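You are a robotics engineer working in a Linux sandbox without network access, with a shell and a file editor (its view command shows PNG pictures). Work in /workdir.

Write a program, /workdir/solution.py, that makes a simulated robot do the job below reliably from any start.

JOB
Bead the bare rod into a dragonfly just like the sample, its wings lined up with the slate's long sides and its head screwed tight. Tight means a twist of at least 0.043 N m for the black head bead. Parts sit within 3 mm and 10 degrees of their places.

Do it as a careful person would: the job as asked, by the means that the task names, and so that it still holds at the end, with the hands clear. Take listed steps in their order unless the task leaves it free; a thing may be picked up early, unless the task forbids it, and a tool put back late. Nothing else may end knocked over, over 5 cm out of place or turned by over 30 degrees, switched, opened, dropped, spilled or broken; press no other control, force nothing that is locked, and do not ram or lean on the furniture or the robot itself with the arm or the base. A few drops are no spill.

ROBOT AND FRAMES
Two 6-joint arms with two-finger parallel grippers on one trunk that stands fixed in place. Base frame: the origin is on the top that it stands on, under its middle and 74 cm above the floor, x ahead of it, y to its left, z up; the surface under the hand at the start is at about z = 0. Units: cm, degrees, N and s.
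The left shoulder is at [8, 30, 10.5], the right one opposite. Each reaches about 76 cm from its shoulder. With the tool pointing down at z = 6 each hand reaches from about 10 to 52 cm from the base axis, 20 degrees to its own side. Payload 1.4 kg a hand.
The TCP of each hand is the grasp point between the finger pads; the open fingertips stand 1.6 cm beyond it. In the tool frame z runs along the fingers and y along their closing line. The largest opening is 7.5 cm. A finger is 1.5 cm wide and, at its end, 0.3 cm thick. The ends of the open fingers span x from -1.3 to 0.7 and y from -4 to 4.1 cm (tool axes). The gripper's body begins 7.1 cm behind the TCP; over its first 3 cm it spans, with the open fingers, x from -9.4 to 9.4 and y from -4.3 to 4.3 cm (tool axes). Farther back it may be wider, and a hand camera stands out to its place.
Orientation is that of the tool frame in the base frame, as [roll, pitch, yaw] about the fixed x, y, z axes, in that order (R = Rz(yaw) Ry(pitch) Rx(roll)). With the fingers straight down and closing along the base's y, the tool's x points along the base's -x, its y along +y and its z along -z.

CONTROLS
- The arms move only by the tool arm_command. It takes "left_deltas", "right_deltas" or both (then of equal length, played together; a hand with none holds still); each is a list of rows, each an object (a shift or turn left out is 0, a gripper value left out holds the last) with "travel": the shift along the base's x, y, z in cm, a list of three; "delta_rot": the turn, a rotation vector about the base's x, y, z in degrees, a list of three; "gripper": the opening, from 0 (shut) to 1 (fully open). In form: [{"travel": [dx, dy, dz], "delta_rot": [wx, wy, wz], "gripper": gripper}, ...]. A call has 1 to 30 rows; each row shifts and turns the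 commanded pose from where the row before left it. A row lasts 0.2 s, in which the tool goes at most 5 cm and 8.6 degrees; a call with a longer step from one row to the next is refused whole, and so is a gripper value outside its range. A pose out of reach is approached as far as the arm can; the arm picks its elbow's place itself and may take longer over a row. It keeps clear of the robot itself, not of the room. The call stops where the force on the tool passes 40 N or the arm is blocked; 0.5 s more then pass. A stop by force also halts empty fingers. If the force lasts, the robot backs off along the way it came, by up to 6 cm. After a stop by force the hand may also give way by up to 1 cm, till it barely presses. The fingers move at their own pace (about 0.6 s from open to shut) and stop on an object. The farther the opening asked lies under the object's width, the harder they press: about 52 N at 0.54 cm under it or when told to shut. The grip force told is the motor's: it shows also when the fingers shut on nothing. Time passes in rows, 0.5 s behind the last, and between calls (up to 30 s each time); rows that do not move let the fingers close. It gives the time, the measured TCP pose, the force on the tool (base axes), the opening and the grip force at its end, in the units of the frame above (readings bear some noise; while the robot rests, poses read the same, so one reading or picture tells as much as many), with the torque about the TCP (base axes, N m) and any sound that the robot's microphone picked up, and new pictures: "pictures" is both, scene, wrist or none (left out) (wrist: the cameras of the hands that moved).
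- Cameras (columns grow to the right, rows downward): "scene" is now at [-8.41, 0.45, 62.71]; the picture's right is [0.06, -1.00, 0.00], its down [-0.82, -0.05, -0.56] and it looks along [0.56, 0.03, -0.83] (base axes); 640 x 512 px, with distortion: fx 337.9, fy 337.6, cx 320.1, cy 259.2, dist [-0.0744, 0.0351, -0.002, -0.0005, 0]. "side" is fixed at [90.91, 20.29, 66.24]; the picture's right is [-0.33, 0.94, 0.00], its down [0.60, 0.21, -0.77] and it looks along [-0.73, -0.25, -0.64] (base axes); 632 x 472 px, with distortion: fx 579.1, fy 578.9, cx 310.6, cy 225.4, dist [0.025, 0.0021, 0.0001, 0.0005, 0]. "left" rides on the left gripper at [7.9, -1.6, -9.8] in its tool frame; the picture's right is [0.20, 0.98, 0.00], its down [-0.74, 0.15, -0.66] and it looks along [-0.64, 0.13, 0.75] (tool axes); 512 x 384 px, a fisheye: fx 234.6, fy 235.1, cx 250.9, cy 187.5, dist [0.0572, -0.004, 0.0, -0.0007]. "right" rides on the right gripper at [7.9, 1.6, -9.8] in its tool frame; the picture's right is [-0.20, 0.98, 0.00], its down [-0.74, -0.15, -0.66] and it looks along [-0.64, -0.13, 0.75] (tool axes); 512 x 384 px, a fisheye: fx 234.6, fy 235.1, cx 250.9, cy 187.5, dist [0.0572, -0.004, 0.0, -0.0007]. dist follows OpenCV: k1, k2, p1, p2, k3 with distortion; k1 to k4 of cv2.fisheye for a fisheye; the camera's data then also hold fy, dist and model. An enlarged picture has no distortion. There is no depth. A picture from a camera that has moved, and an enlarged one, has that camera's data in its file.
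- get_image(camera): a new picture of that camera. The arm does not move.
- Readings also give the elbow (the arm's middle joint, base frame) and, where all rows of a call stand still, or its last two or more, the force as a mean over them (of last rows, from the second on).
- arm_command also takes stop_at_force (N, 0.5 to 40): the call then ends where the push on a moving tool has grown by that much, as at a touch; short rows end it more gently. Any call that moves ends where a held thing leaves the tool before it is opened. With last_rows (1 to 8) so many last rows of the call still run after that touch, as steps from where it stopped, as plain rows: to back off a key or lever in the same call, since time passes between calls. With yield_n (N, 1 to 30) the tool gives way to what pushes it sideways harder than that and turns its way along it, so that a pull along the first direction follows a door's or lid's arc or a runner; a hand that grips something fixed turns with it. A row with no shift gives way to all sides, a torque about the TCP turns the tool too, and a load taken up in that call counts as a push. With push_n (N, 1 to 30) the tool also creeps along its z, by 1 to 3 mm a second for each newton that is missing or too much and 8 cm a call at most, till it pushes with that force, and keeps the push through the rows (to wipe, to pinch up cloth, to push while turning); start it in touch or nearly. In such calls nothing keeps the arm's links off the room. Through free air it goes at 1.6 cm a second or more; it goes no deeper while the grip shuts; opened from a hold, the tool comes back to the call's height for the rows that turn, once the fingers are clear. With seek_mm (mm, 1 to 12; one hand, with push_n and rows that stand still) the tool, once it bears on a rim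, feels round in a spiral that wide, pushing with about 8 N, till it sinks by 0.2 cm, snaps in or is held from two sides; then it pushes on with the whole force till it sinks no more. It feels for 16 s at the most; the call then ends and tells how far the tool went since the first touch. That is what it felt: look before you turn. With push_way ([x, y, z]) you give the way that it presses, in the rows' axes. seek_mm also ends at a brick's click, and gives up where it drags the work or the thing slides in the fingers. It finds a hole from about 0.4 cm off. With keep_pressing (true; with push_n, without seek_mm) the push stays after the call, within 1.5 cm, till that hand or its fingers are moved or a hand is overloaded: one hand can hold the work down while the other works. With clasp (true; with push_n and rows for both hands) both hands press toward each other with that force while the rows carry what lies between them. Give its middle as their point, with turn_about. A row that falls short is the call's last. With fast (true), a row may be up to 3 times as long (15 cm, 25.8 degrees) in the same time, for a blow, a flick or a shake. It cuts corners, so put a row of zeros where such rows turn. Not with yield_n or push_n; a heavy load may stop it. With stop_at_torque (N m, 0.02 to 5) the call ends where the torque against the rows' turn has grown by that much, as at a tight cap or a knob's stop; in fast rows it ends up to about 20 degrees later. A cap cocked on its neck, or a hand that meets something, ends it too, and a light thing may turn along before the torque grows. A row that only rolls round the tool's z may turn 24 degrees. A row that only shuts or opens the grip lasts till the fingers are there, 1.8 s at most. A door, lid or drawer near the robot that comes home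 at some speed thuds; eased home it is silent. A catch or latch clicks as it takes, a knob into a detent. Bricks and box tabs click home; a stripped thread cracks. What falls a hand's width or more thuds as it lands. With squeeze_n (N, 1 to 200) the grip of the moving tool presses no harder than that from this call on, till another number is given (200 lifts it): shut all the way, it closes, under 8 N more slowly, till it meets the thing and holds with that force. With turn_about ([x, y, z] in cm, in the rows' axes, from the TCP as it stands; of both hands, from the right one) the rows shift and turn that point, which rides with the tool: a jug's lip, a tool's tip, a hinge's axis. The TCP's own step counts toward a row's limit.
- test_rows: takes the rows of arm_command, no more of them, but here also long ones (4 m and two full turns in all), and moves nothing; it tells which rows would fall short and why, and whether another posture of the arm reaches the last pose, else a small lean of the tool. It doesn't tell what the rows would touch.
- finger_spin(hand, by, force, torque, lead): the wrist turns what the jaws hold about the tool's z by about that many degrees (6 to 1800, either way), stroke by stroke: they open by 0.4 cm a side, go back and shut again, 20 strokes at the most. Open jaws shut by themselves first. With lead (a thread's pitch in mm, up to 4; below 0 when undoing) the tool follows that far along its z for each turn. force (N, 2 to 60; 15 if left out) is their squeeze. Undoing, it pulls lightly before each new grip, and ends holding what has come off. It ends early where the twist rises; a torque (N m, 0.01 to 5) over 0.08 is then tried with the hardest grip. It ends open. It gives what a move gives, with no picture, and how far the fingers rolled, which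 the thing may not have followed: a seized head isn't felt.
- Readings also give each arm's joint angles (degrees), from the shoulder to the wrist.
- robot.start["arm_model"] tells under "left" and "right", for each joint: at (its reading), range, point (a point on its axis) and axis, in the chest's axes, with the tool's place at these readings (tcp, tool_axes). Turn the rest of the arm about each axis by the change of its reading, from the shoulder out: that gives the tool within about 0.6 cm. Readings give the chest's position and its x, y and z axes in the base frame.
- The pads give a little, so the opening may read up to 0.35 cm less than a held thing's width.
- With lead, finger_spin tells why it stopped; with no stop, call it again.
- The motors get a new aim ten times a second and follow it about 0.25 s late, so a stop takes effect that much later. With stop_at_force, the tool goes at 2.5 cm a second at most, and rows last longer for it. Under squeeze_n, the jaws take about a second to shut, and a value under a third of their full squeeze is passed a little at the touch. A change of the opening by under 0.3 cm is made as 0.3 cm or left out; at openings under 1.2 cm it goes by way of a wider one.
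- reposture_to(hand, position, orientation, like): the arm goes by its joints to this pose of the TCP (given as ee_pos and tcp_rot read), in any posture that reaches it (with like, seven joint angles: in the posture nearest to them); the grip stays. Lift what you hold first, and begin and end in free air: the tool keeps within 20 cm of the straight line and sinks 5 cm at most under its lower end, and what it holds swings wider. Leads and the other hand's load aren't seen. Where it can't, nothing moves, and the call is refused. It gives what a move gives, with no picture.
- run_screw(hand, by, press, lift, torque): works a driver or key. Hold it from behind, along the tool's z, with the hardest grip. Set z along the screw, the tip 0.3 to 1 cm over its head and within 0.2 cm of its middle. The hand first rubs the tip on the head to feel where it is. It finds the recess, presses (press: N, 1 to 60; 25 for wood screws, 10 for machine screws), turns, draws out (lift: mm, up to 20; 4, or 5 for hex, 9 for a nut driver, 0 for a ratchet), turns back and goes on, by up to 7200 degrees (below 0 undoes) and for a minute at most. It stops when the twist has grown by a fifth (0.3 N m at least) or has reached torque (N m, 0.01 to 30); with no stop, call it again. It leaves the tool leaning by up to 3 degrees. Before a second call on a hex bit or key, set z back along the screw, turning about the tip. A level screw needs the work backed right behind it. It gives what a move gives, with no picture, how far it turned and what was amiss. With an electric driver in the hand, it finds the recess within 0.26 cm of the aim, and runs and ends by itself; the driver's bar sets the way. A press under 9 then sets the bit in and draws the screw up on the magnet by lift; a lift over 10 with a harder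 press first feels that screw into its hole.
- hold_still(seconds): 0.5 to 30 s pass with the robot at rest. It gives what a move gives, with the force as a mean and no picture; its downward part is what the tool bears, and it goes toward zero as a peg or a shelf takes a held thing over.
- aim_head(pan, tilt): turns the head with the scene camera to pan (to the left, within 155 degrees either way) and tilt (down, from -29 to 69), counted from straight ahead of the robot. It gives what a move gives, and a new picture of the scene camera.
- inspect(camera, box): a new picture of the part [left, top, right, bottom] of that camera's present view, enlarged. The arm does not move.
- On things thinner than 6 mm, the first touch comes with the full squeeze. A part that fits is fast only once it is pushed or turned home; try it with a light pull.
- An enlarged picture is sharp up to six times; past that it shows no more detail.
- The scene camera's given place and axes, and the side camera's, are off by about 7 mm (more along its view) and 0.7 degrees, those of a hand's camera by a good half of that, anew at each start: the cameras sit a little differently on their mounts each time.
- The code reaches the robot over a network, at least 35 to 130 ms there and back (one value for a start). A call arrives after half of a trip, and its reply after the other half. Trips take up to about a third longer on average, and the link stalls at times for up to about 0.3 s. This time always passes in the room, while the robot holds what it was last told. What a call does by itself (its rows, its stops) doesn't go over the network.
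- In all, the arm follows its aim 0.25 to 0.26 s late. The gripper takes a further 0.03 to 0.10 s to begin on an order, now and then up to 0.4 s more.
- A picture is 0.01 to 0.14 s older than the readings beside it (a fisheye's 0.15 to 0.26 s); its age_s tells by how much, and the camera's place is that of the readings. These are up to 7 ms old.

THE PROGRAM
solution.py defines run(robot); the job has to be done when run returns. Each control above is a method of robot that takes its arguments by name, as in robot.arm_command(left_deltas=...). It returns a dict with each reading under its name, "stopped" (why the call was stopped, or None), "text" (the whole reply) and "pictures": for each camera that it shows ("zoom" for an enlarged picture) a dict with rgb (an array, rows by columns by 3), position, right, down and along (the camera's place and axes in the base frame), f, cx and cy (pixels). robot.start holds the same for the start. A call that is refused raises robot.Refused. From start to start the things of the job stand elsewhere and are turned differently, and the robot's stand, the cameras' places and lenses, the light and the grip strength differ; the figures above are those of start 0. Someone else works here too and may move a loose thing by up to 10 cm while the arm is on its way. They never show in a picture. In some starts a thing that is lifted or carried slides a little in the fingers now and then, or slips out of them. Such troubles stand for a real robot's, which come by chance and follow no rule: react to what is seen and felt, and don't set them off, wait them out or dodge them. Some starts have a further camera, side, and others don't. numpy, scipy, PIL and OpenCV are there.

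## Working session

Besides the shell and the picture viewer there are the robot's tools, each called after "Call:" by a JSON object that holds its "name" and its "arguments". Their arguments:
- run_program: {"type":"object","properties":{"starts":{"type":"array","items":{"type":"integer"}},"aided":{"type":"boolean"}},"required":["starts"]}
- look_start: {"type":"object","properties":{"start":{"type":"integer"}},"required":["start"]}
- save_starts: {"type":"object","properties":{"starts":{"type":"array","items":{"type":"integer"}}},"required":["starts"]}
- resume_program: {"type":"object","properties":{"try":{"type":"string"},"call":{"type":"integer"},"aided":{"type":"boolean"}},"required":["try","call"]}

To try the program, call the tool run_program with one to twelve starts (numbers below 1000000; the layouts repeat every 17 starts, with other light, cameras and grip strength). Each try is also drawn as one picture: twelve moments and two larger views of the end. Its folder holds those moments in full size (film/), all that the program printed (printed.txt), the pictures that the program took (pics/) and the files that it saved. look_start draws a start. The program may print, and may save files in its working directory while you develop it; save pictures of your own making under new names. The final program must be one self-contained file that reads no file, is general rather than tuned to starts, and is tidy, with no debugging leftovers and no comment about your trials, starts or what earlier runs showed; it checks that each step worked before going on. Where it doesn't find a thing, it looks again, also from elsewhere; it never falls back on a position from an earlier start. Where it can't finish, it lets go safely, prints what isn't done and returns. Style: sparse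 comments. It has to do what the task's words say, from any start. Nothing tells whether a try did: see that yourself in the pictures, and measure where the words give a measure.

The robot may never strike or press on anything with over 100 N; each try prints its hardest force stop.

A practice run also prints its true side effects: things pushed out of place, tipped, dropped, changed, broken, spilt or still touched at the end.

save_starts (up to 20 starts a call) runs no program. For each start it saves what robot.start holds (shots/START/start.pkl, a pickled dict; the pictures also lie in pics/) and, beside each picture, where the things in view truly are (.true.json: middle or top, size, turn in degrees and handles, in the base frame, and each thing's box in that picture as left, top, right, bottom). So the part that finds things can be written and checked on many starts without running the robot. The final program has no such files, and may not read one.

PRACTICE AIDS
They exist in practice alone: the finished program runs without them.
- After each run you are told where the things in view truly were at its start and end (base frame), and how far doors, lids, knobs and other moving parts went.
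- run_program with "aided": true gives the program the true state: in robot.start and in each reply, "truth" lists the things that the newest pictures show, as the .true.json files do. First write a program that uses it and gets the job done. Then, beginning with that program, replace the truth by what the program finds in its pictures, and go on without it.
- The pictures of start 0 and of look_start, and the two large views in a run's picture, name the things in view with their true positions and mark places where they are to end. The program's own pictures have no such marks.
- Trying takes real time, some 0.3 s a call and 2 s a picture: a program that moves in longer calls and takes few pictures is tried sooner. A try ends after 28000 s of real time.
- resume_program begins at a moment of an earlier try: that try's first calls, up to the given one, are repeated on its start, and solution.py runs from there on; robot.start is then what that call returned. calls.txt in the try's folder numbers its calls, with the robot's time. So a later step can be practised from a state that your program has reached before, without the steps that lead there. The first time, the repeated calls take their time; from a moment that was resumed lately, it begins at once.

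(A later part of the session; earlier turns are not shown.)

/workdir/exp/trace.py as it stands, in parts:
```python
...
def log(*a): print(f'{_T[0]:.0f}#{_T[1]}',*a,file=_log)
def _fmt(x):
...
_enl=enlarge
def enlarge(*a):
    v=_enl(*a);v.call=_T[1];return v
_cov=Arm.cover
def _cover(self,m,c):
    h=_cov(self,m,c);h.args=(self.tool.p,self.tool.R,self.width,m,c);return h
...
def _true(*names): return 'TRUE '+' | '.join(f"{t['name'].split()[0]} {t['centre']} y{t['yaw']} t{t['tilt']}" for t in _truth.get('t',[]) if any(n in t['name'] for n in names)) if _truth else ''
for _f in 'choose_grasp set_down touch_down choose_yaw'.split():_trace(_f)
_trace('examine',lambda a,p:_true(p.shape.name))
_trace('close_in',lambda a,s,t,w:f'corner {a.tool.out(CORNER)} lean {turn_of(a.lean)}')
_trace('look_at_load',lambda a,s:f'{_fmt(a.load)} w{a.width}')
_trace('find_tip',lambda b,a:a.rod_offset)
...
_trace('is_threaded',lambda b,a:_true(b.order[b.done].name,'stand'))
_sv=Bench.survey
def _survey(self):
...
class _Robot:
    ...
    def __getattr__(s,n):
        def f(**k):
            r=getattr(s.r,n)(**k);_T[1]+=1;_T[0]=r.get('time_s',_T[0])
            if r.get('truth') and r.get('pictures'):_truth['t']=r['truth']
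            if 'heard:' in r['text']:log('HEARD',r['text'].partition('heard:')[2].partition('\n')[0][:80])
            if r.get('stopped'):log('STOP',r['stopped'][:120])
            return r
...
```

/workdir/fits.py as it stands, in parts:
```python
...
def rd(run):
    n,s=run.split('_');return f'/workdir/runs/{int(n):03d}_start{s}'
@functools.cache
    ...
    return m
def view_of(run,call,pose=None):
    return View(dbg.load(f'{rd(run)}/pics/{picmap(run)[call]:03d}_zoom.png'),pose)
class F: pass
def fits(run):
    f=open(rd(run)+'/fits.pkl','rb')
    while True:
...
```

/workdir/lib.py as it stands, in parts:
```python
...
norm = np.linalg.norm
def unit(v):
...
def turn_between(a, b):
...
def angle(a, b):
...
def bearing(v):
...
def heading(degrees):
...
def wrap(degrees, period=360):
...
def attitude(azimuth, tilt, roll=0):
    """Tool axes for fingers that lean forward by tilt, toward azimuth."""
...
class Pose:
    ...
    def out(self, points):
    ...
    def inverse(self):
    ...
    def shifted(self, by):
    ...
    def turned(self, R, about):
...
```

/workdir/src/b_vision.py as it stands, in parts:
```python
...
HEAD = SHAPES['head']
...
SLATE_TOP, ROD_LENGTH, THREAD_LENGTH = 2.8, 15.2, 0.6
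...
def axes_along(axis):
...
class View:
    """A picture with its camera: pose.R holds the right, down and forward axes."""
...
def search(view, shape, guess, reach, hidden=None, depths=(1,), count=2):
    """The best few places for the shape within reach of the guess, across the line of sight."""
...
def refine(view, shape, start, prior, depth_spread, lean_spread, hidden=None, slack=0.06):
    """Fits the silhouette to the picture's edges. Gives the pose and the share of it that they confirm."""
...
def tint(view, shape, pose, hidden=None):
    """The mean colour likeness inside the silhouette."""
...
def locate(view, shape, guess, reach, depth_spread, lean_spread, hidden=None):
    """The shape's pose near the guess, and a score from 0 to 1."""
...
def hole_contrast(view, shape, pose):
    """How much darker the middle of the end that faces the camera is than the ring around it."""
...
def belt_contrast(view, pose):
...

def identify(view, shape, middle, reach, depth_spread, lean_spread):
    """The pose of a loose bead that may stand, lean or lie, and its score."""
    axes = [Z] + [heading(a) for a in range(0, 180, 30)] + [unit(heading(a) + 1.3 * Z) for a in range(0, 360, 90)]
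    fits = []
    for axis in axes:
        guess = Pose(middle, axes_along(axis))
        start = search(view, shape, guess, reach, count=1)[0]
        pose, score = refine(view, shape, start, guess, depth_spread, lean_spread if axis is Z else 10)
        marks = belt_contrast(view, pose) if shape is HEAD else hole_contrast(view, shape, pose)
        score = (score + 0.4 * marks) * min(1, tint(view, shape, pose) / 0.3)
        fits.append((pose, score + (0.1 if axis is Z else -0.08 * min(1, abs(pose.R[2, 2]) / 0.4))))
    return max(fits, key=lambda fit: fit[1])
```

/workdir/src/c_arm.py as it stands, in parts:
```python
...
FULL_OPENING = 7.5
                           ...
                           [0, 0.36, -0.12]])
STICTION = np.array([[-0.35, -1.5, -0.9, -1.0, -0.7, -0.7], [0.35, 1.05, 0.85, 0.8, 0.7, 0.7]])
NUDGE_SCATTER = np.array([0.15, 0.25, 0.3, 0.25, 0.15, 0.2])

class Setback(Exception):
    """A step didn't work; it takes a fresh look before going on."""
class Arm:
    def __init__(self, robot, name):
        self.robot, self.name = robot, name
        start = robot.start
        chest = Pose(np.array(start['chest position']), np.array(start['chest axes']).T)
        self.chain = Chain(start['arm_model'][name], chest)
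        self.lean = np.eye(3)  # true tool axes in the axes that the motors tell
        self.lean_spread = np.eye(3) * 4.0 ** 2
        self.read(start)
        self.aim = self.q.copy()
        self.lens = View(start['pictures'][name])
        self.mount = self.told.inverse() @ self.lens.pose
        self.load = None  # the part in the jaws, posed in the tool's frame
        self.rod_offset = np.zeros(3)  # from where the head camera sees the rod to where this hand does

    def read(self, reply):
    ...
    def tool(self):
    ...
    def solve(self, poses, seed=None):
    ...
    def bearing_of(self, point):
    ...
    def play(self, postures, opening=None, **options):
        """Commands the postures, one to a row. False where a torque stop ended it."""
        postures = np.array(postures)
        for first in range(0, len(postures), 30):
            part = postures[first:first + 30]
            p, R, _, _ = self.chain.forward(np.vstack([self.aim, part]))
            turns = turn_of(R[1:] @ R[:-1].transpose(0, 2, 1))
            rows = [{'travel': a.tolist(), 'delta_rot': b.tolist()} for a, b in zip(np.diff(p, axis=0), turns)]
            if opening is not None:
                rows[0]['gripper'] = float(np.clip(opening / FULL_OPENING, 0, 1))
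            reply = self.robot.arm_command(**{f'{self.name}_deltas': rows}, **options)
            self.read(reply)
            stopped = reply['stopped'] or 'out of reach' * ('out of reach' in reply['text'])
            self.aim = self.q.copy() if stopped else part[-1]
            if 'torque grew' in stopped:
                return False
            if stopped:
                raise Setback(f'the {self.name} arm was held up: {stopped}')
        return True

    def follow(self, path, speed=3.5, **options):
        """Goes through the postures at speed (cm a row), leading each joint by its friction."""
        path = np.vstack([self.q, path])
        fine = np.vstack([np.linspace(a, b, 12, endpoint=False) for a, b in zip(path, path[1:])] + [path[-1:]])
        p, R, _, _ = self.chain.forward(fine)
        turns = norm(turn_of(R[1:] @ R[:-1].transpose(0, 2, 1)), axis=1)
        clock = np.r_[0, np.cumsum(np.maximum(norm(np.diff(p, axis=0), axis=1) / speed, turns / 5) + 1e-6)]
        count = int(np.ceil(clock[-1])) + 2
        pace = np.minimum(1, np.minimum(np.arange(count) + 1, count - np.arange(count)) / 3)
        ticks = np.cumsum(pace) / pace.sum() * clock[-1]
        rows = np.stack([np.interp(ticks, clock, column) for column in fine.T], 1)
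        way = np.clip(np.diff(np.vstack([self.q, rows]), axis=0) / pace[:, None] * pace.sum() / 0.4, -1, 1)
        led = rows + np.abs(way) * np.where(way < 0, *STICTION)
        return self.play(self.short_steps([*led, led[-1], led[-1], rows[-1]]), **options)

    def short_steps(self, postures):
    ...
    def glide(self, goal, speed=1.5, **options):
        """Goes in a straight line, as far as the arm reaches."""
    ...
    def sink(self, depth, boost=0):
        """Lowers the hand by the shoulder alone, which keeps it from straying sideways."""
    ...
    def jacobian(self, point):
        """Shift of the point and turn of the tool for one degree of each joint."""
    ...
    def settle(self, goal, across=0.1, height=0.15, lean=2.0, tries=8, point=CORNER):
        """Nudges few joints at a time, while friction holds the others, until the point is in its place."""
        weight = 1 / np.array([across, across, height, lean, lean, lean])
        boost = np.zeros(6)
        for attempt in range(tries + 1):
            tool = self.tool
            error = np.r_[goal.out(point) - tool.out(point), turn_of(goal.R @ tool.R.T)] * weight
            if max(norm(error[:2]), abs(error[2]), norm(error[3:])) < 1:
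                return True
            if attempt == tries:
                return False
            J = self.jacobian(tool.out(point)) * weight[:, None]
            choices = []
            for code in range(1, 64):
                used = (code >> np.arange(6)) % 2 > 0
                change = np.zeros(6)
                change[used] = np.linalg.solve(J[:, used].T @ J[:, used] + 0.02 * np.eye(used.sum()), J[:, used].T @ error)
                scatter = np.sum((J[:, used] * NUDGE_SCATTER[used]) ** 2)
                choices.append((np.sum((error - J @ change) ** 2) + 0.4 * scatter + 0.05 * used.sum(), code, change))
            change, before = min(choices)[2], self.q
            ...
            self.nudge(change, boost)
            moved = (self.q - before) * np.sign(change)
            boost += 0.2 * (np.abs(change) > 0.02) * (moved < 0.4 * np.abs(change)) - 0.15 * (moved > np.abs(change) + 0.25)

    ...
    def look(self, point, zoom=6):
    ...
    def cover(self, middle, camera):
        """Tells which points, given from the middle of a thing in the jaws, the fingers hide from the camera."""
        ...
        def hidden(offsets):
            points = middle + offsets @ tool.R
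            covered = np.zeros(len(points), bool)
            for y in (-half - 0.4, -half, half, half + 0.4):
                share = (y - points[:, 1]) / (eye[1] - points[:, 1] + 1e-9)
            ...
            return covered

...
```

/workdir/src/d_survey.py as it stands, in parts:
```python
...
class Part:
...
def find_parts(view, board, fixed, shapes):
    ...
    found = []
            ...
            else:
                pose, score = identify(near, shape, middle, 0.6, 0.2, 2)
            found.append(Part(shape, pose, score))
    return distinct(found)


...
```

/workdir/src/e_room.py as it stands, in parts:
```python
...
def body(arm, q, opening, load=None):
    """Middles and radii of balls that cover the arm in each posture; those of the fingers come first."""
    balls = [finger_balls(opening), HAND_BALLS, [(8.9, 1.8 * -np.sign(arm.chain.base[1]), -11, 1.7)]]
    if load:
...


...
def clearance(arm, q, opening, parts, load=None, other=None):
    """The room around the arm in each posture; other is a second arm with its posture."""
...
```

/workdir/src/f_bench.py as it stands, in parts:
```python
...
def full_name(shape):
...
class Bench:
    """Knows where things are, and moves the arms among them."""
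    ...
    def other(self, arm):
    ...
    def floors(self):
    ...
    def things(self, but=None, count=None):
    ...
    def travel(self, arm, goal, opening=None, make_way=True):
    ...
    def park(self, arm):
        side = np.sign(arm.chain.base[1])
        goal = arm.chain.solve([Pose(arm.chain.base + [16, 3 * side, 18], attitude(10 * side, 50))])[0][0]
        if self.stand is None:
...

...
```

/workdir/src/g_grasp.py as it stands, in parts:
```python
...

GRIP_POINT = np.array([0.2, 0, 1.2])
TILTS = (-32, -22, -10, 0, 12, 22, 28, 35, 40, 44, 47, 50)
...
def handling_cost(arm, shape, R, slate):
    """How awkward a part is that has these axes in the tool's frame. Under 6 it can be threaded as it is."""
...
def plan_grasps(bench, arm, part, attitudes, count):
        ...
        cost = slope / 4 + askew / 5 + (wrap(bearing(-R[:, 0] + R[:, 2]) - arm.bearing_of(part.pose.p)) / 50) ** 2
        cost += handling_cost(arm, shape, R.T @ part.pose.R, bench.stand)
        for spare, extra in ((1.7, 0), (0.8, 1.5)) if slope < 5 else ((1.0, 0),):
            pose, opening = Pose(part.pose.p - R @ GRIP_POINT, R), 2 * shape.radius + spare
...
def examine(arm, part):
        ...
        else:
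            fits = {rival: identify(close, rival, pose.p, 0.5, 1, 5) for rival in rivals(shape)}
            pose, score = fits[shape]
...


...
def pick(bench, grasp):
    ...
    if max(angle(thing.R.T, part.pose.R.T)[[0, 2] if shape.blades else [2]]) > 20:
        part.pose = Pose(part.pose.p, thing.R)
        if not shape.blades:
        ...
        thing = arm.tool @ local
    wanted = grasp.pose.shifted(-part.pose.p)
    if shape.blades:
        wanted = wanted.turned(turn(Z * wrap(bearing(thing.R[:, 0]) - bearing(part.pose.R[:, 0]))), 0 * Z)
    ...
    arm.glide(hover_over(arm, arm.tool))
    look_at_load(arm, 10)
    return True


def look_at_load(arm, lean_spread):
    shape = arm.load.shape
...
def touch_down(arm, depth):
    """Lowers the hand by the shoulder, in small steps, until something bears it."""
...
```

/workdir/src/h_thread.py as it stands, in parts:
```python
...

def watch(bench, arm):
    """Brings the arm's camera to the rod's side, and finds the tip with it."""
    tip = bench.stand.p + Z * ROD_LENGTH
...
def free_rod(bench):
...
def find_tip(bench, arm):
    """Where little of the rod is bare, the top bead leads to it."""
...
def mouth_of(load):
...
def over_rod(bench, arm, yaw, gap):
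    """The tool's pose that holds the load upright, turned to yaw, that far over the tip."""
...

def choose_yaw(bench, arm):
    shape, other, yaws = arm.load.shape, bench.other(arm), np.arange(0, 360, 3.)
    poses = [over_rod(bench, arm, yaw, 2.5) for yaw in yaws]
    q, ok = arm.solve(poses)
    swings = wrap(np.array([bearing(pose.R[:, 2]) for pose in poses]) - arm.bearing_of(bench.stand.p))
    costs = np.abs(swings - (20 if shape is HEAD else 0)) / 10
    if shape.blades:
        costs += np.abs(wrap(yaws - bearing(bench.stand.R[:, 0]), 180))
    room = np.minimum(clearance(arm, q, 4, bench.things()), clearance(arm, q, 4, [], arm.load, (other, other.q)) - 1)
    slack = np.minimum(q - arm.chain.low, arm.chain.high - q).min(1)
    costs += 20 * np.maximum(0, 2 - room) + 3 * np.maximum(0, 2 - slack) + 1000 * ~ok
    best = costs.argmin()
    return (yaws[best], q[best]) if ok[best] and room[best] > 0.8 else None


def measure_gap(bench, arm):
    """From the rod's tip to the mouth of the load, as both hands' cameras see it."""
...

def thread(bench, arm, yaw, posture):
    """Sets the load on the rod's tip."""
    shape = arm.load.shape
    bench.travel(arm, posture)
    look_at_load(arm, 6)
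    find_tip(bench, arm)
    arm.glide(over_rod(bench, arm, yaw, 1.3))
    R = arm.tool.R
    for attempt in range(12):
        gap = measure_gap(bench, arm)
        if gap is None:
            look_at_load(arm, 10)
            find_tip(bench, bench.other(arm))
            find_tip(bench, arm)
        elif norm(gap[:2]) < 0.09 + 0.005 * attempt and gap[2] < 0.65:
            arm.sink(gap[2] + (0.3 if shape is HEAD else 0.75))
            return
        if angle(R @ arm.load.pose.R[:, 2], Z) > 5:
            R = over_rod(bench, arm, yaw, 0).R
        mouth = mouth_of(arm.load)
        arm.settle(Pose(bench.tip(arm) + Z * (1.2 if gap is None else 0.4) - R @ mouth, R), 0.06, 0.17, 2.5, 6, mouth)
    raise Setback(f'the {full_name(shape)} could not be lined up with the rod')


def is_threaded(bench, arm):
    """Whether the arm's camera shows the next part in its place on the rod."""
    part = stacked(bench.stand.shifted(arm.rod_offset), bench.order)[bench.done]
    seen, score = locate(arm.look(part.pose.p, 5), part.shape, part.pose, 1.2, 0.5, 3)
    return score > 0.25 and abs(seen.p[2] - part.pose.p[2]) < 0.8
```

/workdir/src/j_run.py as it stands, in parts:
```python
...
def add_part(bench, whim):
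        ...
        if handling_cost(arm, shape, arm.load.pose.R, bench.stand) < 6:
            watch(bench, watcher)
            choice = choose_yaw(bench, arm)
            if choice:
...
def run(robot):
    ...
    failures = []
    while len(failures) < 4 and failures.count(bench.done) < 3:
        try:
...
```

```bash
cd /workdir && cat > ed.py <<'E'
def sub(f,*pairs):
    f='/workdir/'+f;s=open(f).read()
    for a,b in zip(pairs[::2],pairs[1::2]):
        assert s.count(a)==1,(f,s.count(a),a);s=s.replace(a,b)
    open(f,'w').write(s)
def fn(f,name,new):
    """replace a function or method"""
    import ast
    f='/workdir/'+f;s=open(f).read();L=s.split('\n')
    n=[x for x in ast.walk(ast.parse(s)) if isinstance(x,(ast.FunctionDef,ast.ClassDef)) and x.name==name];assert len(n)==1,name
    L[n[0].lineno-1:n[0].end_lineno]=new.strip('\n').split('\n') if new else []
    import re
    open(f,'w').write(re.sub(r'\n{4,}','\n\n\n','\n'.join(L)))
E
python - <<'E'
import sys;sys.path.insert(0,'/workdir')
from ed import *
sub('src/c_arm.py','NUDGE_SCATTER = np.array([0.15, 0.25, 0.3, 0.25, 0.15, 0.2])','NUDGE_SCATTER = np.array([0.1, 0.22, 0.45, 0.22, 0.12, 0.15])',
"STICTION = np.array([[-0.35, -1.5, -0.9, -1.0, -0.7, -0.7], [0.35, 1.05, 0.85, 0.8, 0.7, 0.7]])","STICTION = np.array([[-0.42, -1.52, -0.75, -1.0, -0.72, -0.7], [0.42, 1.1, 0.7, 0.8, 0.72, 0.7]])",
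"        self.aim = self.q.copy()\n        self.lens","        self.aim, self.aim_doubt = self.q.copy(), np.full(6, 0.3)  # the posture last commanded, as far as known\n        self.lens",
"""            if 'torque grew' in stopped:""","""            self.aim_doubt += bool(stopped)
            if 'torque grew' in stopped:""",
"""        return self.play(self.short_steps([*led, led[-1], led[-1], rows[-1]]), **options)
""","""        arrived = self.play(self.short_steps([*led, led[-1], led[-1], rows[-1]]), **options)
        self.correct_aim(arrived & (np.abs(way[-1]) == 1))
        return arrived

    def correct_aim(self, moved):
        \"\"\"Commands are relative, so where the joints come to rest shows how the true aim differs.\"\"\"
        gain = moved * self.aim_doubt / (self.aim_doubt + 0.15)
        self.aim = self.aim + gain * np.clip(self.q - self.aim, -2.5, 2.5)
        self.aim_doubt = self.aim_doubt * (1 - gain) + 0.001
""",
"""            moved = (self.q - before) * np.sign(change)
""","""            self.correct_aim(change != 0)
            moved = (self.q - before) * np.sign(change)
""",
"""            covered = np.zeros(len(points), bool)
""","""            covered = (offsets[:, 2] > 0.3) & (half < 1.25)  # between closed fingers the top is in deep shade
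""")
fn('src/b_vision.py','identify','''
def identify(view, shape, expected, reach, depth_spread, lean_spread):
    """The pose of a loose bead that may stand, lean or lie, and its score."""
    axes = [Z] + [heading(a) for a in range(0, 180, 30)] + [unit(heading(a) + 1.3 * Z) for a in range(0, 360, 90)]
    fits = []
    for guess in [expected] + [Pose(expected.p, axes_along(axis)) for axis in axes if angle(axis, expected.R[:, 2]) > 10]:
        start = search(view, shape, guess, reach, count=1)[0]
        pose, score = refine(view, shape, start, guess, depth_spread, lean_spread if guess is expected else 10)
        marks = belt_contrast(view, pose) if shape is HEAD else hole_contrast(view, shape, pose)
        score = (score + 0.4 * marks) * min(1, tint(view, shape, pose) / 0.3)
        fits.append((pose, score + (0.12 if guess is expected else -0.08 * (0.3 < abs(pose.R[2, 2]) < 0.97))))
    return max(fits, key=lambda fit: fit[1])


def at_rest(pose):
    """The pose with its axis set exactly upright or level, where it nearly is."""
    axis = pose.R[:, 2]
    for exact in (Z, -Z, unit(axis * [1, 1, 0])):
        if angle(axis, exact) < 18:
            return pose.turned(turn_between(axis, exact), pose.p)
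    return pose
''')
sub('src/d_survey.py',"identify(near, shape, middle, 0.6, 0.2, 2)","identify(near, shape, Pose(middle, np.eye(3)), 0.6, 0.2, 2)","found.append(Part(shape, pose, score))","found.append(Part(shape, at_rest(pose), score))")
sub('src/g_grasp.py',"GRIP_POINT = np.array([0.2, 0, 1.2])","GRIP_POINT = np.array([0.25, 0, 1.28])",
"identify(close, rival, pose.p, 0.5, 1, 5)","identify(close, rival, Pose(pose.p, part.pose.R), 0.5, 0.7, 5)",
"""        cost += handling_cost(arm, shape, R.T @ part.pose.R, bench.stand)
""","""        cost += handling_cost(arm, shape, R.T @ part.pose.R, bench.stand) + 6 * max(0, R[2, 0] + 0.4)
        cost += (arm.bearing_of(part.pose.p) / 60) ** 2
""",
"""    wanted = grasp.pose.shifted(-part.pose.p)
""","""    thing, wanted = at_rest(thing), grasp.pose.shifted(-part.pose.p)
""",
"        part.pose = Pose(part.pose.p, thing.R)","        part.pose = at_rest(Pose(part.pose.p, thing.R))",
"""    look_at_load(arm, 10)
    return True""","""    look_at_load(arm)
    return True""",
"""    look_at_load(arm, 10)
    arm.glide(poses[best].shifted(0.7 * Z), 0.8)
    touch_down(arm, 2)
    bench.parts.append(Part(load.shape, poses[best] @ load.pose))
""","""    look_at_load(arm)
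    arm.glide(poses[best].shifted(0.7 * Z), 0.8)
    touch_down(arm, 2.5)
    arm.sink(-0.1)
    pose = poses[best] @ load.pose
    if angle(pose.R[:, 2], Z) < 35:
        pose = pose.turned(turn_between(pose.R[:, 2], Z), pose.p)
    bench.parts.append(Part(load.shape, at_rest(pose)))
""")
fn('src/g_grasp.py','look_at_load','''
def look_at_load(arm):
    """Checks that the part is still held, and whether it has slid or turned."""
    shape = arm.load.shape
    if arm.width < 0.6:
        arm.load = None
        raise Setback(f'the {full_name(shape)} is not in the fingers')
    guess = arm.tool @ arm.load.pose
    view = arm.look(guess.p)
    seen, score = locate(view, shape, guess, 1, 0.2, 6, arm.cover(arm.load.pose.p, view.pose.p))
    if score > 0.25:
        R = seen.R if angle(seen.R[:, 2], guess.R[:, 2]) > 12 else guess.R
        arm.load.pose = arm.tool.inverse() @ Pose(seen.p, R)
''')
fn('src/h_thread.py','watch','''
def watch(bench, arm, way):
    """Brings the arm's camera level with the rod's tip, looking about that way."""
    tip = bench.stand.p + Z * ROD_LENGTH
    poses = [Pose(tip - distance * heading(azimuth) + 2.5 * Z, attitude(azimuth, tilt))
             for azimuth in way - arm.side * np.array([0, 10, 20, -10, 30, 45])
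             for distance in (14, 12, 17) for tilt in (45, 52, 60, 70)]
    q, ok = arm.solve(poses)
    room = np.where(ok, clearance(arm, q, FULL_OPENING, bench.floors() + bench.things()), -9)
    if room.max() < 1.5:
        raise Setback(f'the {arm.name} hand has no place to watch the rod from')
    best = np.minimum(room, 3).argmax()
    if norm(arm.tool.p - poses[best].p) > 2 or arm.width < 7:
        bench.travel(arm, q[best], FULL_OPENING)
''')
fn('src/h_thread.py','choose_yaw','''
def choose_yaw(bench, arm):
    """How to turn the load over the rod, and the posture for it; None where the arm can't."""
    shape, yaws = arm.load.shape, np.arange(0, 360, 2.)
    poses = [over_rod(bench, arm, yaw, 2.5) for yaw in yaws]
    q, ok = arm.solve(poses)
    swings = wrap(np.array([bearing(pose.R[:, 2]) for pose in poses]) - arm.bearing_of(bench.stand.p))
    costs = np.abs(swings - 12 * (1 if shape is HEAD else arm.side)) / 10
    if shape.blades:
        costs += np.abs(wrap(yaws - bearing(bench.stand.R[:, 0]), 180))
    room = clearance(arm, q, 4, bench.things())
    slack = np.minimum(q - arm.chain.low, arm.chain.high - q).min(1)
    best = (costs + 20 * np.maximum(0, 2 - room) + 3 * np.maximum(0, 2 - slack) + 1000 * ~ok).argmin()
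    return (yaws[best], q[best]) if ok[best] and room[best] > 0.8 else None
''')
fn('src/h_thread.py','measure_gap','''
def see_load(arm, seer, view, shift=0):
    """The mouth of the arm's load in the seer's view, or None."""
    load = arm.load
    guess = (arm.tool @ load.pose).shifted(seer.rod_offset - arm.rod_offset + shift)
    seen, score = locate(view, load.shape, guess, 0.5 if seer is arm else 1.3, 0.15, 3, arm.cover(load.pose.p, view.pose.p))
    return mouth_of(Part(load.shape, seen)) if score > 0.2 else None


def measure_gap(bench, arm):
    """From the rod's tip to the mouth of the load, as both hands' cameras see it."""
    rod, rows, offsets = free_rod(bench), [], []
    for seer in (arm, bench.other(arm)):
        view = seer.look(bench.tip(seer) + 0.5 * Z, 5 if seer is arm else 6)
        tip, score = locate(view, rod, Pose(bench.tip(seer), np.eye(3)), min(1, rod.height / 1.5), 0.3, 4)
        shift = (tip.p - bench.tip(seer)) * (seer is not arm)
        mouth = see_load(arm, seer, view, shift) if score > 0.2 else None
        if mouth is None:
            return None
        sight = unit(tip.p - view.pose.p)
        rows.append(np.eye(3) - np.outer(sight, sight))
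        offsets.append(rows[-1] @ (mouth - tip.p))
        seer.rod_offset += shift
    gap = np.linalg.lstsq(np.vstack(rows), np.concatenate(offsets), rcond=None)[0]
    arm.rod_offset += arm.tool.out(mouth_of(arm.load)) - gap - bench.tip(arm)
    return gap


def slide_on(bench, arm, gap):
    """Lowers the load over the tip, and tells whether the other hand sees it well down."""
    watcher = bench.other(arm)
    depth, enough = (0.3, -0.05) if arm.load.shape is HEAD else (0.8, 0.45)
    for boost in (0, 0.2):
        arm.sink(gap + depth, boost)
        mouth = see_load(arm, watcher, watcher.look(bench.tip(watcher)))
        gap = (arm.tool.out(mouth_of(arm.load)) - bench.tip(arm) if mouth is None else mouth - bench.tip(watcher))[2]
        if gap < -enough:
            return True
    arm.sink(gap - 1)
    return False
''')
fn('src/h_thread.py','thread','''
def thread(bench, arm, yaw, posture):
    """Sets the load on the rod's tip."""
    watcher, way = bench.other(arm), bearing(arm.chain.pose(posture).R[:, 2]) + 58 * arm.side
    if clearance(arm, posture, arm.width, [], arm.load, (watcher, watcher.q))[0] < 3:
        watch(bench, watcher, way)
    bench.travel(arm, posture)
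    watch(bench, watcher, way)
    if np.abs(arm.q - posture).max() > 5:
        bench.travel(arm, posture, make_way=False)
    gap = None
    for attempt in range(14):
        if gap is None:
            look_at_load(arm)
            for seer in (watcher, arm):
                find_tip(bench, seer)
            arm.glide(over_rod(bench, arm, yaw, 1.1))
        gap = measure_gap(bench, arm)
        if gap is None:
            continue
        mouth = mouth_of(arm.load)
        slant = arm.jacobian(arm.tool.out(mouth))[:3, 1]
        slant /= slant[2]
        if norm(gap - slant * (gap[2] + 0.15)) > 0.1 + 0.007 * attempt or gap[2] > 0.7:
            arm.settle(over_rod(bench, arm, yaw, -0.15).shifted(0.55 * slant), 0.06, 0.17, 2.5, 6, mouth)
        elif slide_on(bench, arm, gap[2]):
            return
        else:
            gap = None
    raise Setback(f'the {full_name(arm.load.shape)} could not be lined up with the rod')
''')
sub('src/c_arm.py',"        self.robot, self.name = robot, name","        self.robot, self.name, self.side = robot, name, 1 if name == 'left' else -1")
sub('src/e_room.py',"1.8 * -np.sign(arm.chain.base[1])","-1.8 * arm.side")
sub('src/f_bench.py',"""        side = np.sign(arm.chain.base[1])
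        goal = arm.chain.solve([Pose(arm.chain.base + [16, 3 * side, 18], attitude(10 * side, 50))])[0][0]""","""        goal = arm.chain.solve([Pose(arm.chain.base + [16, 3 * arm.side, 18], attitude(10 * arm.side, 50))])[0][0]""")
sub('src/j_run.py',"""            watch(bench, watcher)
""","","        watch(bench, arm)\n","        watch(bench, arm, arm.bearing_of(bench.stand.p) + 14 * arm.side)\n        find_tip(bench, arm)\n","len(failures) < 4 and failures.count(bench.done) < 3","len(failures) < 8 and failures.count(bench.done) < 4")
sub('exp/trace.py',"lambda a,s:f'{_fmt(a.load)}","lambda a:f'{_fmt(a.load)}","touch_down choose_yaw'","touch_down slide_on'",
"    v=_enl(*a);v.call=_T[1];return v","    v=_enl(*a);v.call=_T[1]\n    if a[1]!='scene':pickle.dump((cv2.imencode('.jpg',(v.rgb[...,::-1]*255+.5).astype(np.uint8),[1,95,cv2.IMWRITE_JPEG_SAMPLING_FACTOR,cv2.IMWRITE_JPEG_SAMPLING_FACTOR_444])[1],v.f,v.centre,v.pose.p,v.pose.R,_truth.get('t')),open(f'dbg/raw{v.call}.pkl','wb'))\n    return v",
"            if r.get('stopped')","            if 'out of reach' in r['text']:log('REACH',[l for l in r['text'].split('\\n') if 'reach' in l],[r.get(h+'_joint angles') for h in('left','right')],_P[0].round().tolist())\n            if r.get('stopped')",
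"_sv=Bench.survey","_pl=Arm.play;_P=[0]\ndef _play(self,P,*a,**k):\n    _P[0]=np.array(P);return _pl(self,P,*a,**k)\nArm.play=_play\n_sv=Bench.survey")
fn('fits.py','view_of','''
def view_of(run,call,pose=None):
    j,f,c,p,R,t=pickle.load(open(f'{rd(run)}/dbg/raw{call}.pkl','rb'))
    v=View(dict(rgb=cv2.imdecode(j,1)[...,::-1],f=f[0],fy=f[1],cx=c[0],cy=c[1]),pose or Pose(p,R));v.truth=t;return v
''')
E
python build.py exp/trace.py exp/nohead.py
```

```text
(no output)
```

Call:
{"name": "run_program", "arguments": {"starts": [0,12,13,5], "aided": true}}

```text
start 0: the program crashed; ended at 61 s after 66 calls; force stops 0; side effects: none; picture: runs/017_start0/film.png
truly, at the start (base frame, cm): slate rod stand middle [37.5, 5.5, 9.5], turned 0.0 degrees; purple bead middle [34.8, 16.5, 1.8], turned -140.0 degrees; blue bead middle [30.2, 15.1, 1.7], turned 86.0 degrees; green bead middle [15.2, -8.9, 0.7], turned 28.0 degrees; blue bead middle [20.8, -9.1, 0.7], turned -78.0 degrees; green bead middle [30.1, -5.1, 1.7], turned 141.0 degrees; orange bead middle [28.3, 9.4, 1.7], turned -74.0 degrees; gold spacer bead middle [30.6, 23.4, 0.5], turned 61.0 degrees; pink wing pair middle [20.5, 10.5, 2.4], turned 0.0 degrees; large teal bead middle [11.3, 6.5, 1.8], turned 95.0 degrees; white wing pair middle [20.5, 16.0, 3.5], turned 0.0 degrees; gold spacer bead middle [57.0, -9.4, 0.5], turned -136.0 degrees; black head bead middle [49.8, -7.9, 2.0], turned 129.0 degrees; sample dragonfly middle [54.0, 15.5, 10.2], turned 0.0 degrees; cream bead board middle [37.5, 6.5, 1.5], turned 0.0 degrees; yellow bead middle [54.0, 4.0, 1.7], turned 0.0 degrees
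truly, at the end (base frame, cm): slate rod stand middle [37.5, 5.5, 9.5], turned 0.0 degrees; purple bead middle [34.8, 16.5, 1.8], turned -140.0 degrees; blue bead middle [30.2, 15.1, 1.7], turned 86.0 degrees; green bead middle [15.2, -8.9, 0.7], turned 28.0 degrees; blue bead middle [20.8, -9.1, 0.7], turned -78.0 degrees; green bead middle [30.1, -5.1, 1.7], turned 141.0 degrees; orange bead middle [28.3, 9.4, 1.7], turned -74.0 degrees; gold spacer bead middle [30.6, 23.4, 0.5], turned 61.0 degrees; pink wing pair middle [20.5, 10.5, 2.4], turned 0.0 degrees; large teal bead middle [11.3, 6.5, 1.8], turned 95.0 degrees; white wing pair middle [20.5, 16.0, 3.5], turned 0.0 degrees; gold spacer bead middle [57.0, -9.4, 0.5], turned -136.0 degrees; black head bead middle [49.8, -7.9, 2.0], turned 129.0 degrees; cream bead board middle [37.5, 6.5, 1.5], turned 0.0 degrees; red bead middle [22.0, -1.5, 1.7], turned 0.0 degrees; sample dragonfly middle [54.0, 15.5, 10.2], turned 0.0 degrees
Setback: the left arm was held up: stopped in row 8 (left hand): the arm was blocked; the commanded pose is now the measured one.
Setback: the left arm was held up: stopped in row 8 (left hand): the arm was blocked; the commanded pose is now the measured one.
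Setback: the left arm was held up: stopped in row 8 (left hand): the arm was blocked; the commanded pose is now the measured one.
Setback: the left arm was held up: stopped in row 9 (left hand): the arm was blocked; the commanded pose is now the measured one.
Traceback (most recent call last):
  File "solution.py", line 1646, in run
    _run(_Robot(robot));log('end');print('time',_T,'done',_B[0].done)
    ~~~~^^^^^^^^^^^^^^^
  File "solution.py", line 1568, in run
    bench.park(arm)
    ~~~~~~~~~~^^^^^
  File "solution.py", line 1047, in park
    self.travel(arm, goal, make_way=False)
    ~~~~~~~~~~~^^^^^^^^^^^^^^^^^^^^^^^^^^^
  File "solution.py", line 1035, in travel
    arm.follow(path, 2.5 if arm.load else 3.5, opening=opening)
    ~~~~~~~~~~^^^^^^^^^^^^^^^^^^^^^^^^^^^^^^^^^^^^^^^^^^^^^^^^^
  File "solution.py", line 574, in follow
    arrived = self.play(self.short_steps([*led, led[-1], led[-1], rows[-1]]), **options)
  File "solution.py", line 1627, in _play
    _P[0]=np.array(P);return _pl(self,P,*a,**k)
                             ~~~^^^^^^^^^^^^^^^
  File "solution.py", line 558, in play
    raise Setback(f'the {self.name} arm was held up: {stopped}')
<run_path>.Setback: the left arm was held up: stopped in row 3 (left hand): the arm was blocked; the commanded pose is now the measured one

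start 12: the program ran to its end; ended at 1806 s after 1548 calls; force stops 0; side effects: none; picture: runs/017_start12/film.png
truly, at the start (base frame, cm): slate rod stand middle [39.9, 5.3, 9.5], turned 0.0 degrees; purple bead middle [46.9, 12.4, 1.8], turned -116.0 degrees; blue bead middle [36.4, 17.5, 1.7], turned -91.0 degrees; green bead middle [16.3, -5.1, 1.7], turned 14.0 degrees; blue bead middle [25.2, -8.0, 1.7], turned 63.0 degrees; green bead middle [53.6, -7.7, 1.7], turned -25.0 degrees; orange bead middle [31.1, 7.8, 1.7], turned 161.0 degrees; gold spacer bead middle [17.8, 1.5, 1.5], turned 118.0 degrees; pink wing pair middle [22.9, 10.3, 2.4], turned 0.0 degrees; large teal bead middle [37.0, -7.3, 1.8], turned -108.0 degrees; white wing pair middle [22.9, 15.8, 3.5], turned 0.0 degrees; gold spacer bead middle [57.8, -2.0, 1.5], turned -132.0 degrees; black head bead middle [41.9, -2.7, 2.0], turned 0.0 degrees; sample dragonfly middle [56.4, 15.2, 10.2], turned 0.0 degrees; cream bead board middle [39.9, 6.3, 1.5], turned 0.0 degrees; yellow bead middle [56.4, 3.7, 1.7], turned 0.0 degrees
truly, at the end (base frame, cm): slate rod stand middle [39.6, 5.1, 9.5], turned 0.0 degrees; purple bead middle [39.6, 5.1, 3.6], turned 143.0 degrees; blue bead middle [39.6, 5.1, 5.1], turned -55.0 degrees; green bead middle [39.6, 5.1, 6.5], turned -10.0 degrees; blue bead middle [39.6, 5.1, 7.9], turned 53.0 degrees; green bead middle [39.6, 5.1, 9.3], turned -22.0 degrees; orange bead middle [39.6, 5.1, 10.6], turned 158.0 degrees; gold spacer bead middle [39.6, 5.1, 11.8], turned 102.0 degrees; pink wing pair middle [39.6, 5.1, 12.4], turned 6.0 degrees; large teal bead middle [39.6, 5.1, 14.3], turned -115.0 degrees; white wing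 pair middle [49.2, 3.7, 2.2], turned -179.0 degrees; gold spacer bead middle [39.6, 5.1, 15.6], turned -129.0 degrees; black head bead middle [39.6, 5.1, 18.9], turned 26.0 degrees; red bead middle [24.4, -1.7, 1.7], turned 0.0 degrees; cream bead board middle [39.9, 6.3, 1.5], turned 0.0 degrees; sample dragonfly middle [56.4, 15.2, 10.2], turned 0.0 degrees
Setback: the purple bead is not where it was.
Setback: the blue bead could not be stood up.
Setback: the left arm was held up: out of reach.
Setback: the gold bead could not be lined up with the rod.
Setback: the white wings could not be lined up with the rod.
time [1805.5, 1548] done 12

start 13: the program ran to its end; ended at 1550 s after 1354 calls; force stops 0; side effects: dfly fore is still touched; picture: runs/017_start13/film.png
truly, at the start (base frame, cm): slate rod stand middle [38.6, 4.5, 9.5], turned 0.0 degrees; purple bead middle [59.6, 8.2, 1.8], turned 88.0 degrees; blue bead middle [42.7, 23.8, 0.7], turned -150.0 degrees; green bead middle [21.5, -12.0, 0.7], turned 63.0 degrees; blue bead middle [26.8, -5.4, 1.7], turned 42.0 degrees; green bead middle [62.1, 2.7, 1.7], turned -18.0 degrees; orange bead middle [28.2, 5.4, 1.7], turned -130.0 degrees; gold spacer bead middle [32.6, 18.5, 1.5], turned -175.0 degrees; pink wing pair middle [35.6, 12.1, 2.2], turned 168.0 degrees; large teal bead middle [36.0, -4.3, 1.8], turned -127.0 degrees; white wing pair middle [21.7, 15.1, 3.5], turned 0.0 degrees; gold spacer bead middle [30.8, -4.2, 1.5], turned -11.0 degrees; black head bead middle [40.7, -5.9, 2.0], turned 101.0 degrees; sample dragonfly middle [55.2, 14.3, 10.2], turned 0.0 degrees; cream bead board middle [38.6, 5.5, 1.5], turned 0.0 degrees; yellow bead middle [55.1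, 2.8, 1.7], turned 0.0 degrees
truly, at the end (base frame, cm): slate rod stand middle [38.7, 4.4, 9.5], turned -1.0 degrees; purple bead middle [38.7, 4.5, 3.6], turned 75.0 degrees; blue bead middle [38.7, 4.4, 7.9], turned -91.0 degrees; green bead middle [38.7, 4.4, 9.3], turned 41.0 degrees; blue bead middle [38.7, 4.5, 5.1], turned 22.0 degrees; green bead middle [38.7, 4.4, 6.5], turned -28.0 degrees; orange bead middle [38.7, 4.4, 10.6], turned -128.0 degrees; gold spacer bead middle [32.6, 18.5, 1.5], turned -175.0 degrees; pink wing pair middle [38.7, 4.4, 12.4], turned 177.0 degrees; large teal bead middle [38.7, 4.5, 14.3], turned -124.0 degrees; white wing pair middle [22.8, 32.8, 22.4], turned -7.0 degrees; gold spacer bead middle [38.7, 4.4, 11.8], turned -33.0 degrees; black head bead middle [40.7, -5.9, 2.0], turned 101.0 degrees; red bead middle [23.1, -2.5, 1.7], turned 0.0 degrees; cream bead board middle [38.6, 5.4, 1.5], turned 0.0 degrees; sample dragonfly middle [55.2, 14.3, 10.2], turned 0.0 degrees
Setback: the green bead could not be lined up with the rod.
Setback: the teal bead could not be lined up with the rod.
Setback: the teal bead could not be lined up with the rod.
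Setback: the left arm was held up: stopped in row 12 (left hand): the arm was blocked (forearm on something outside); the commanded pose is now the measured one.
Setback: the rod is not where it was.
Setback: the rod is not where it was.
Setback: the white wings could not be lined up with the rod.
time [1550.2, 1354] done 9

start 5: the program ran to its end; ended at 130 s after 145 calls; force stops 0; side effects: none; picture: runs/017_start5/film.png
truly, at the start (base frame, cm): slate rod stand middle [42.5, -5.5, 9.5], turned -180.0 degrees; purple bead middle [35.7, -14.5, 1.8], turned 127.0 degrees; blue bead middle [41.4, -20.6, 1.7], turned 91.0 degrees; green bead middle [65.5, -6.0, 1.7], turned -5.0 degrees; blue bead middle [35.5, 6.8, 1.7], turned 139.0 degrees; green bead middle [40.3, 2.1, 1.7], turned 132.0 degrees; orange bead middle [43.6, -16.1, 1.7], turned 19.0 degrees; gold spacer bead middle [53.2, -7.1, 1.5], turned -34.0 degrees; pink wing pair middle [64.8, -22.6, 1.7], turned 45.0 degrees; large teal bead middle [28.2, 5.8, 1.8], turned -56.0 degrees; white wing pair middle [59.5, -16.0, 3.5], turned 180.0 degrees; gold spacer bead middle [13.9, -8.2, 1.5], turned -59.0 degrees; black head bead middle [23.4, 9.2, 1.0], turned 70.0 degrees; sample dragonfly middle [26.0, -15.5, 10.2], turned 180.0 degrees; cream bead board middle [42.5, -6.5, 1.5], turned 180.0 degrees; yellow bead middle [26.0, -4.0, 1.7], turned 180.0 degrees
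truly, at the end (base frame, cm): slate rod stand middle [42.5, -5.5, 9.5], turned -180.0 degrees; purple bead middle [42.5, -5.5, 3.6], turned 180.0 degrees; blue bead middle [41.4, -20.6, 1.7], turned 91.0 degrees; green bead middle [65.5, -6.0, 1.7], turned -5.0 degrees; blue bead middle [35.5, 6.8, 1.7], turned 139.0 degrees; green bead middle [40.3, 2.1, 1.7], turned 132.0 degrees; orange bead middle [43.6, -16.1, 1.7], turned 19.0 degrees; gold spacer bead middle [53.2, -7.1, 1.5], turned -34.0 degrees; pink wing pair middle [64.8, -22.6, 1.7], turned 45.0 degrees; large teal bead middle [28.2, 5.8, 1.8], turned -56.0 degrees; white wing pair middle [59.5, -16.0, 3.5], turned -180.0 degrees; gold spacer bead middle [13.9, -8.2, 1.5], turned -59.0 degrees; black head bead middle [23.4, 9.2, 1.0], turned 70.0 degrees; sample dragonfly middle [26.0, -15.5, 10.2], turned -180.0 degrees; yellow bead middle [26.0, -4.0, 1.7], turned 180.0 degrees; cream bead board middle [42.5, -6.5, 1.5], turned -180.0 degrees
Setback: the blue bead is out of reach.
Setback: the blue bead is out of reach.
Setback: the blue bead is out of reach.
Setback: the blue bead is out of reach.
time [128.5, 145] done 1
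```

```bash
cd /workdir && ls && wc -l src/*.py exp/*.py && ls runs | tail -30
```

```text
__pycache__
an1.py
an2.py
an3.py
an4.py
an5.py
an6.py
an7.py
build.py
dbg.py
dev0.py
ed.py
exp
fake.py
fits.py
kin0.py
lay.py
lib.py
mont.py
mos.py
pics
plot.py
runs
shots
show.py
solution.py
src
start0
t1.py
t10.py
t2.py
t3.py
t4.py
t5.py
t6.py
t7.py
t8.py
t9.py
v
  130 src/a_geom.py
  346 src/b_vision.py
  227 src/c_arm.py
  180 src/d_survey.py
   95 src/e_room.py
  125 src/f_bench.py
  230 src/g_grasp.py
  140 src/h_thread.py
   80 src/j_run.py
   21 exp/common.py
   31 exp/e1.py
   29 exp/e2.py
   33 exp/e3.py
   38 exp/e4.py
   50 exp/e5.py
    6 exp/e6.py
   18 exp/e7.py
   10 exp/nohead.py
   42 exp/proto.py
   76 exp/trace.py
 1907 total
008_start15
008_start7
009_start0
009_start12
010_start0
011_start0
012_start0
013_start0
014_start19
014_start21
014_start22
014_start23
014_start24
014_start26
014_start27
014_start28
014_start30
014_start31
014_start32
014_start33
015_start0
015_start12
015_start13
016_start0
016_start12
016_start13
017_start0
017_start12
017_start13
017_start5
```

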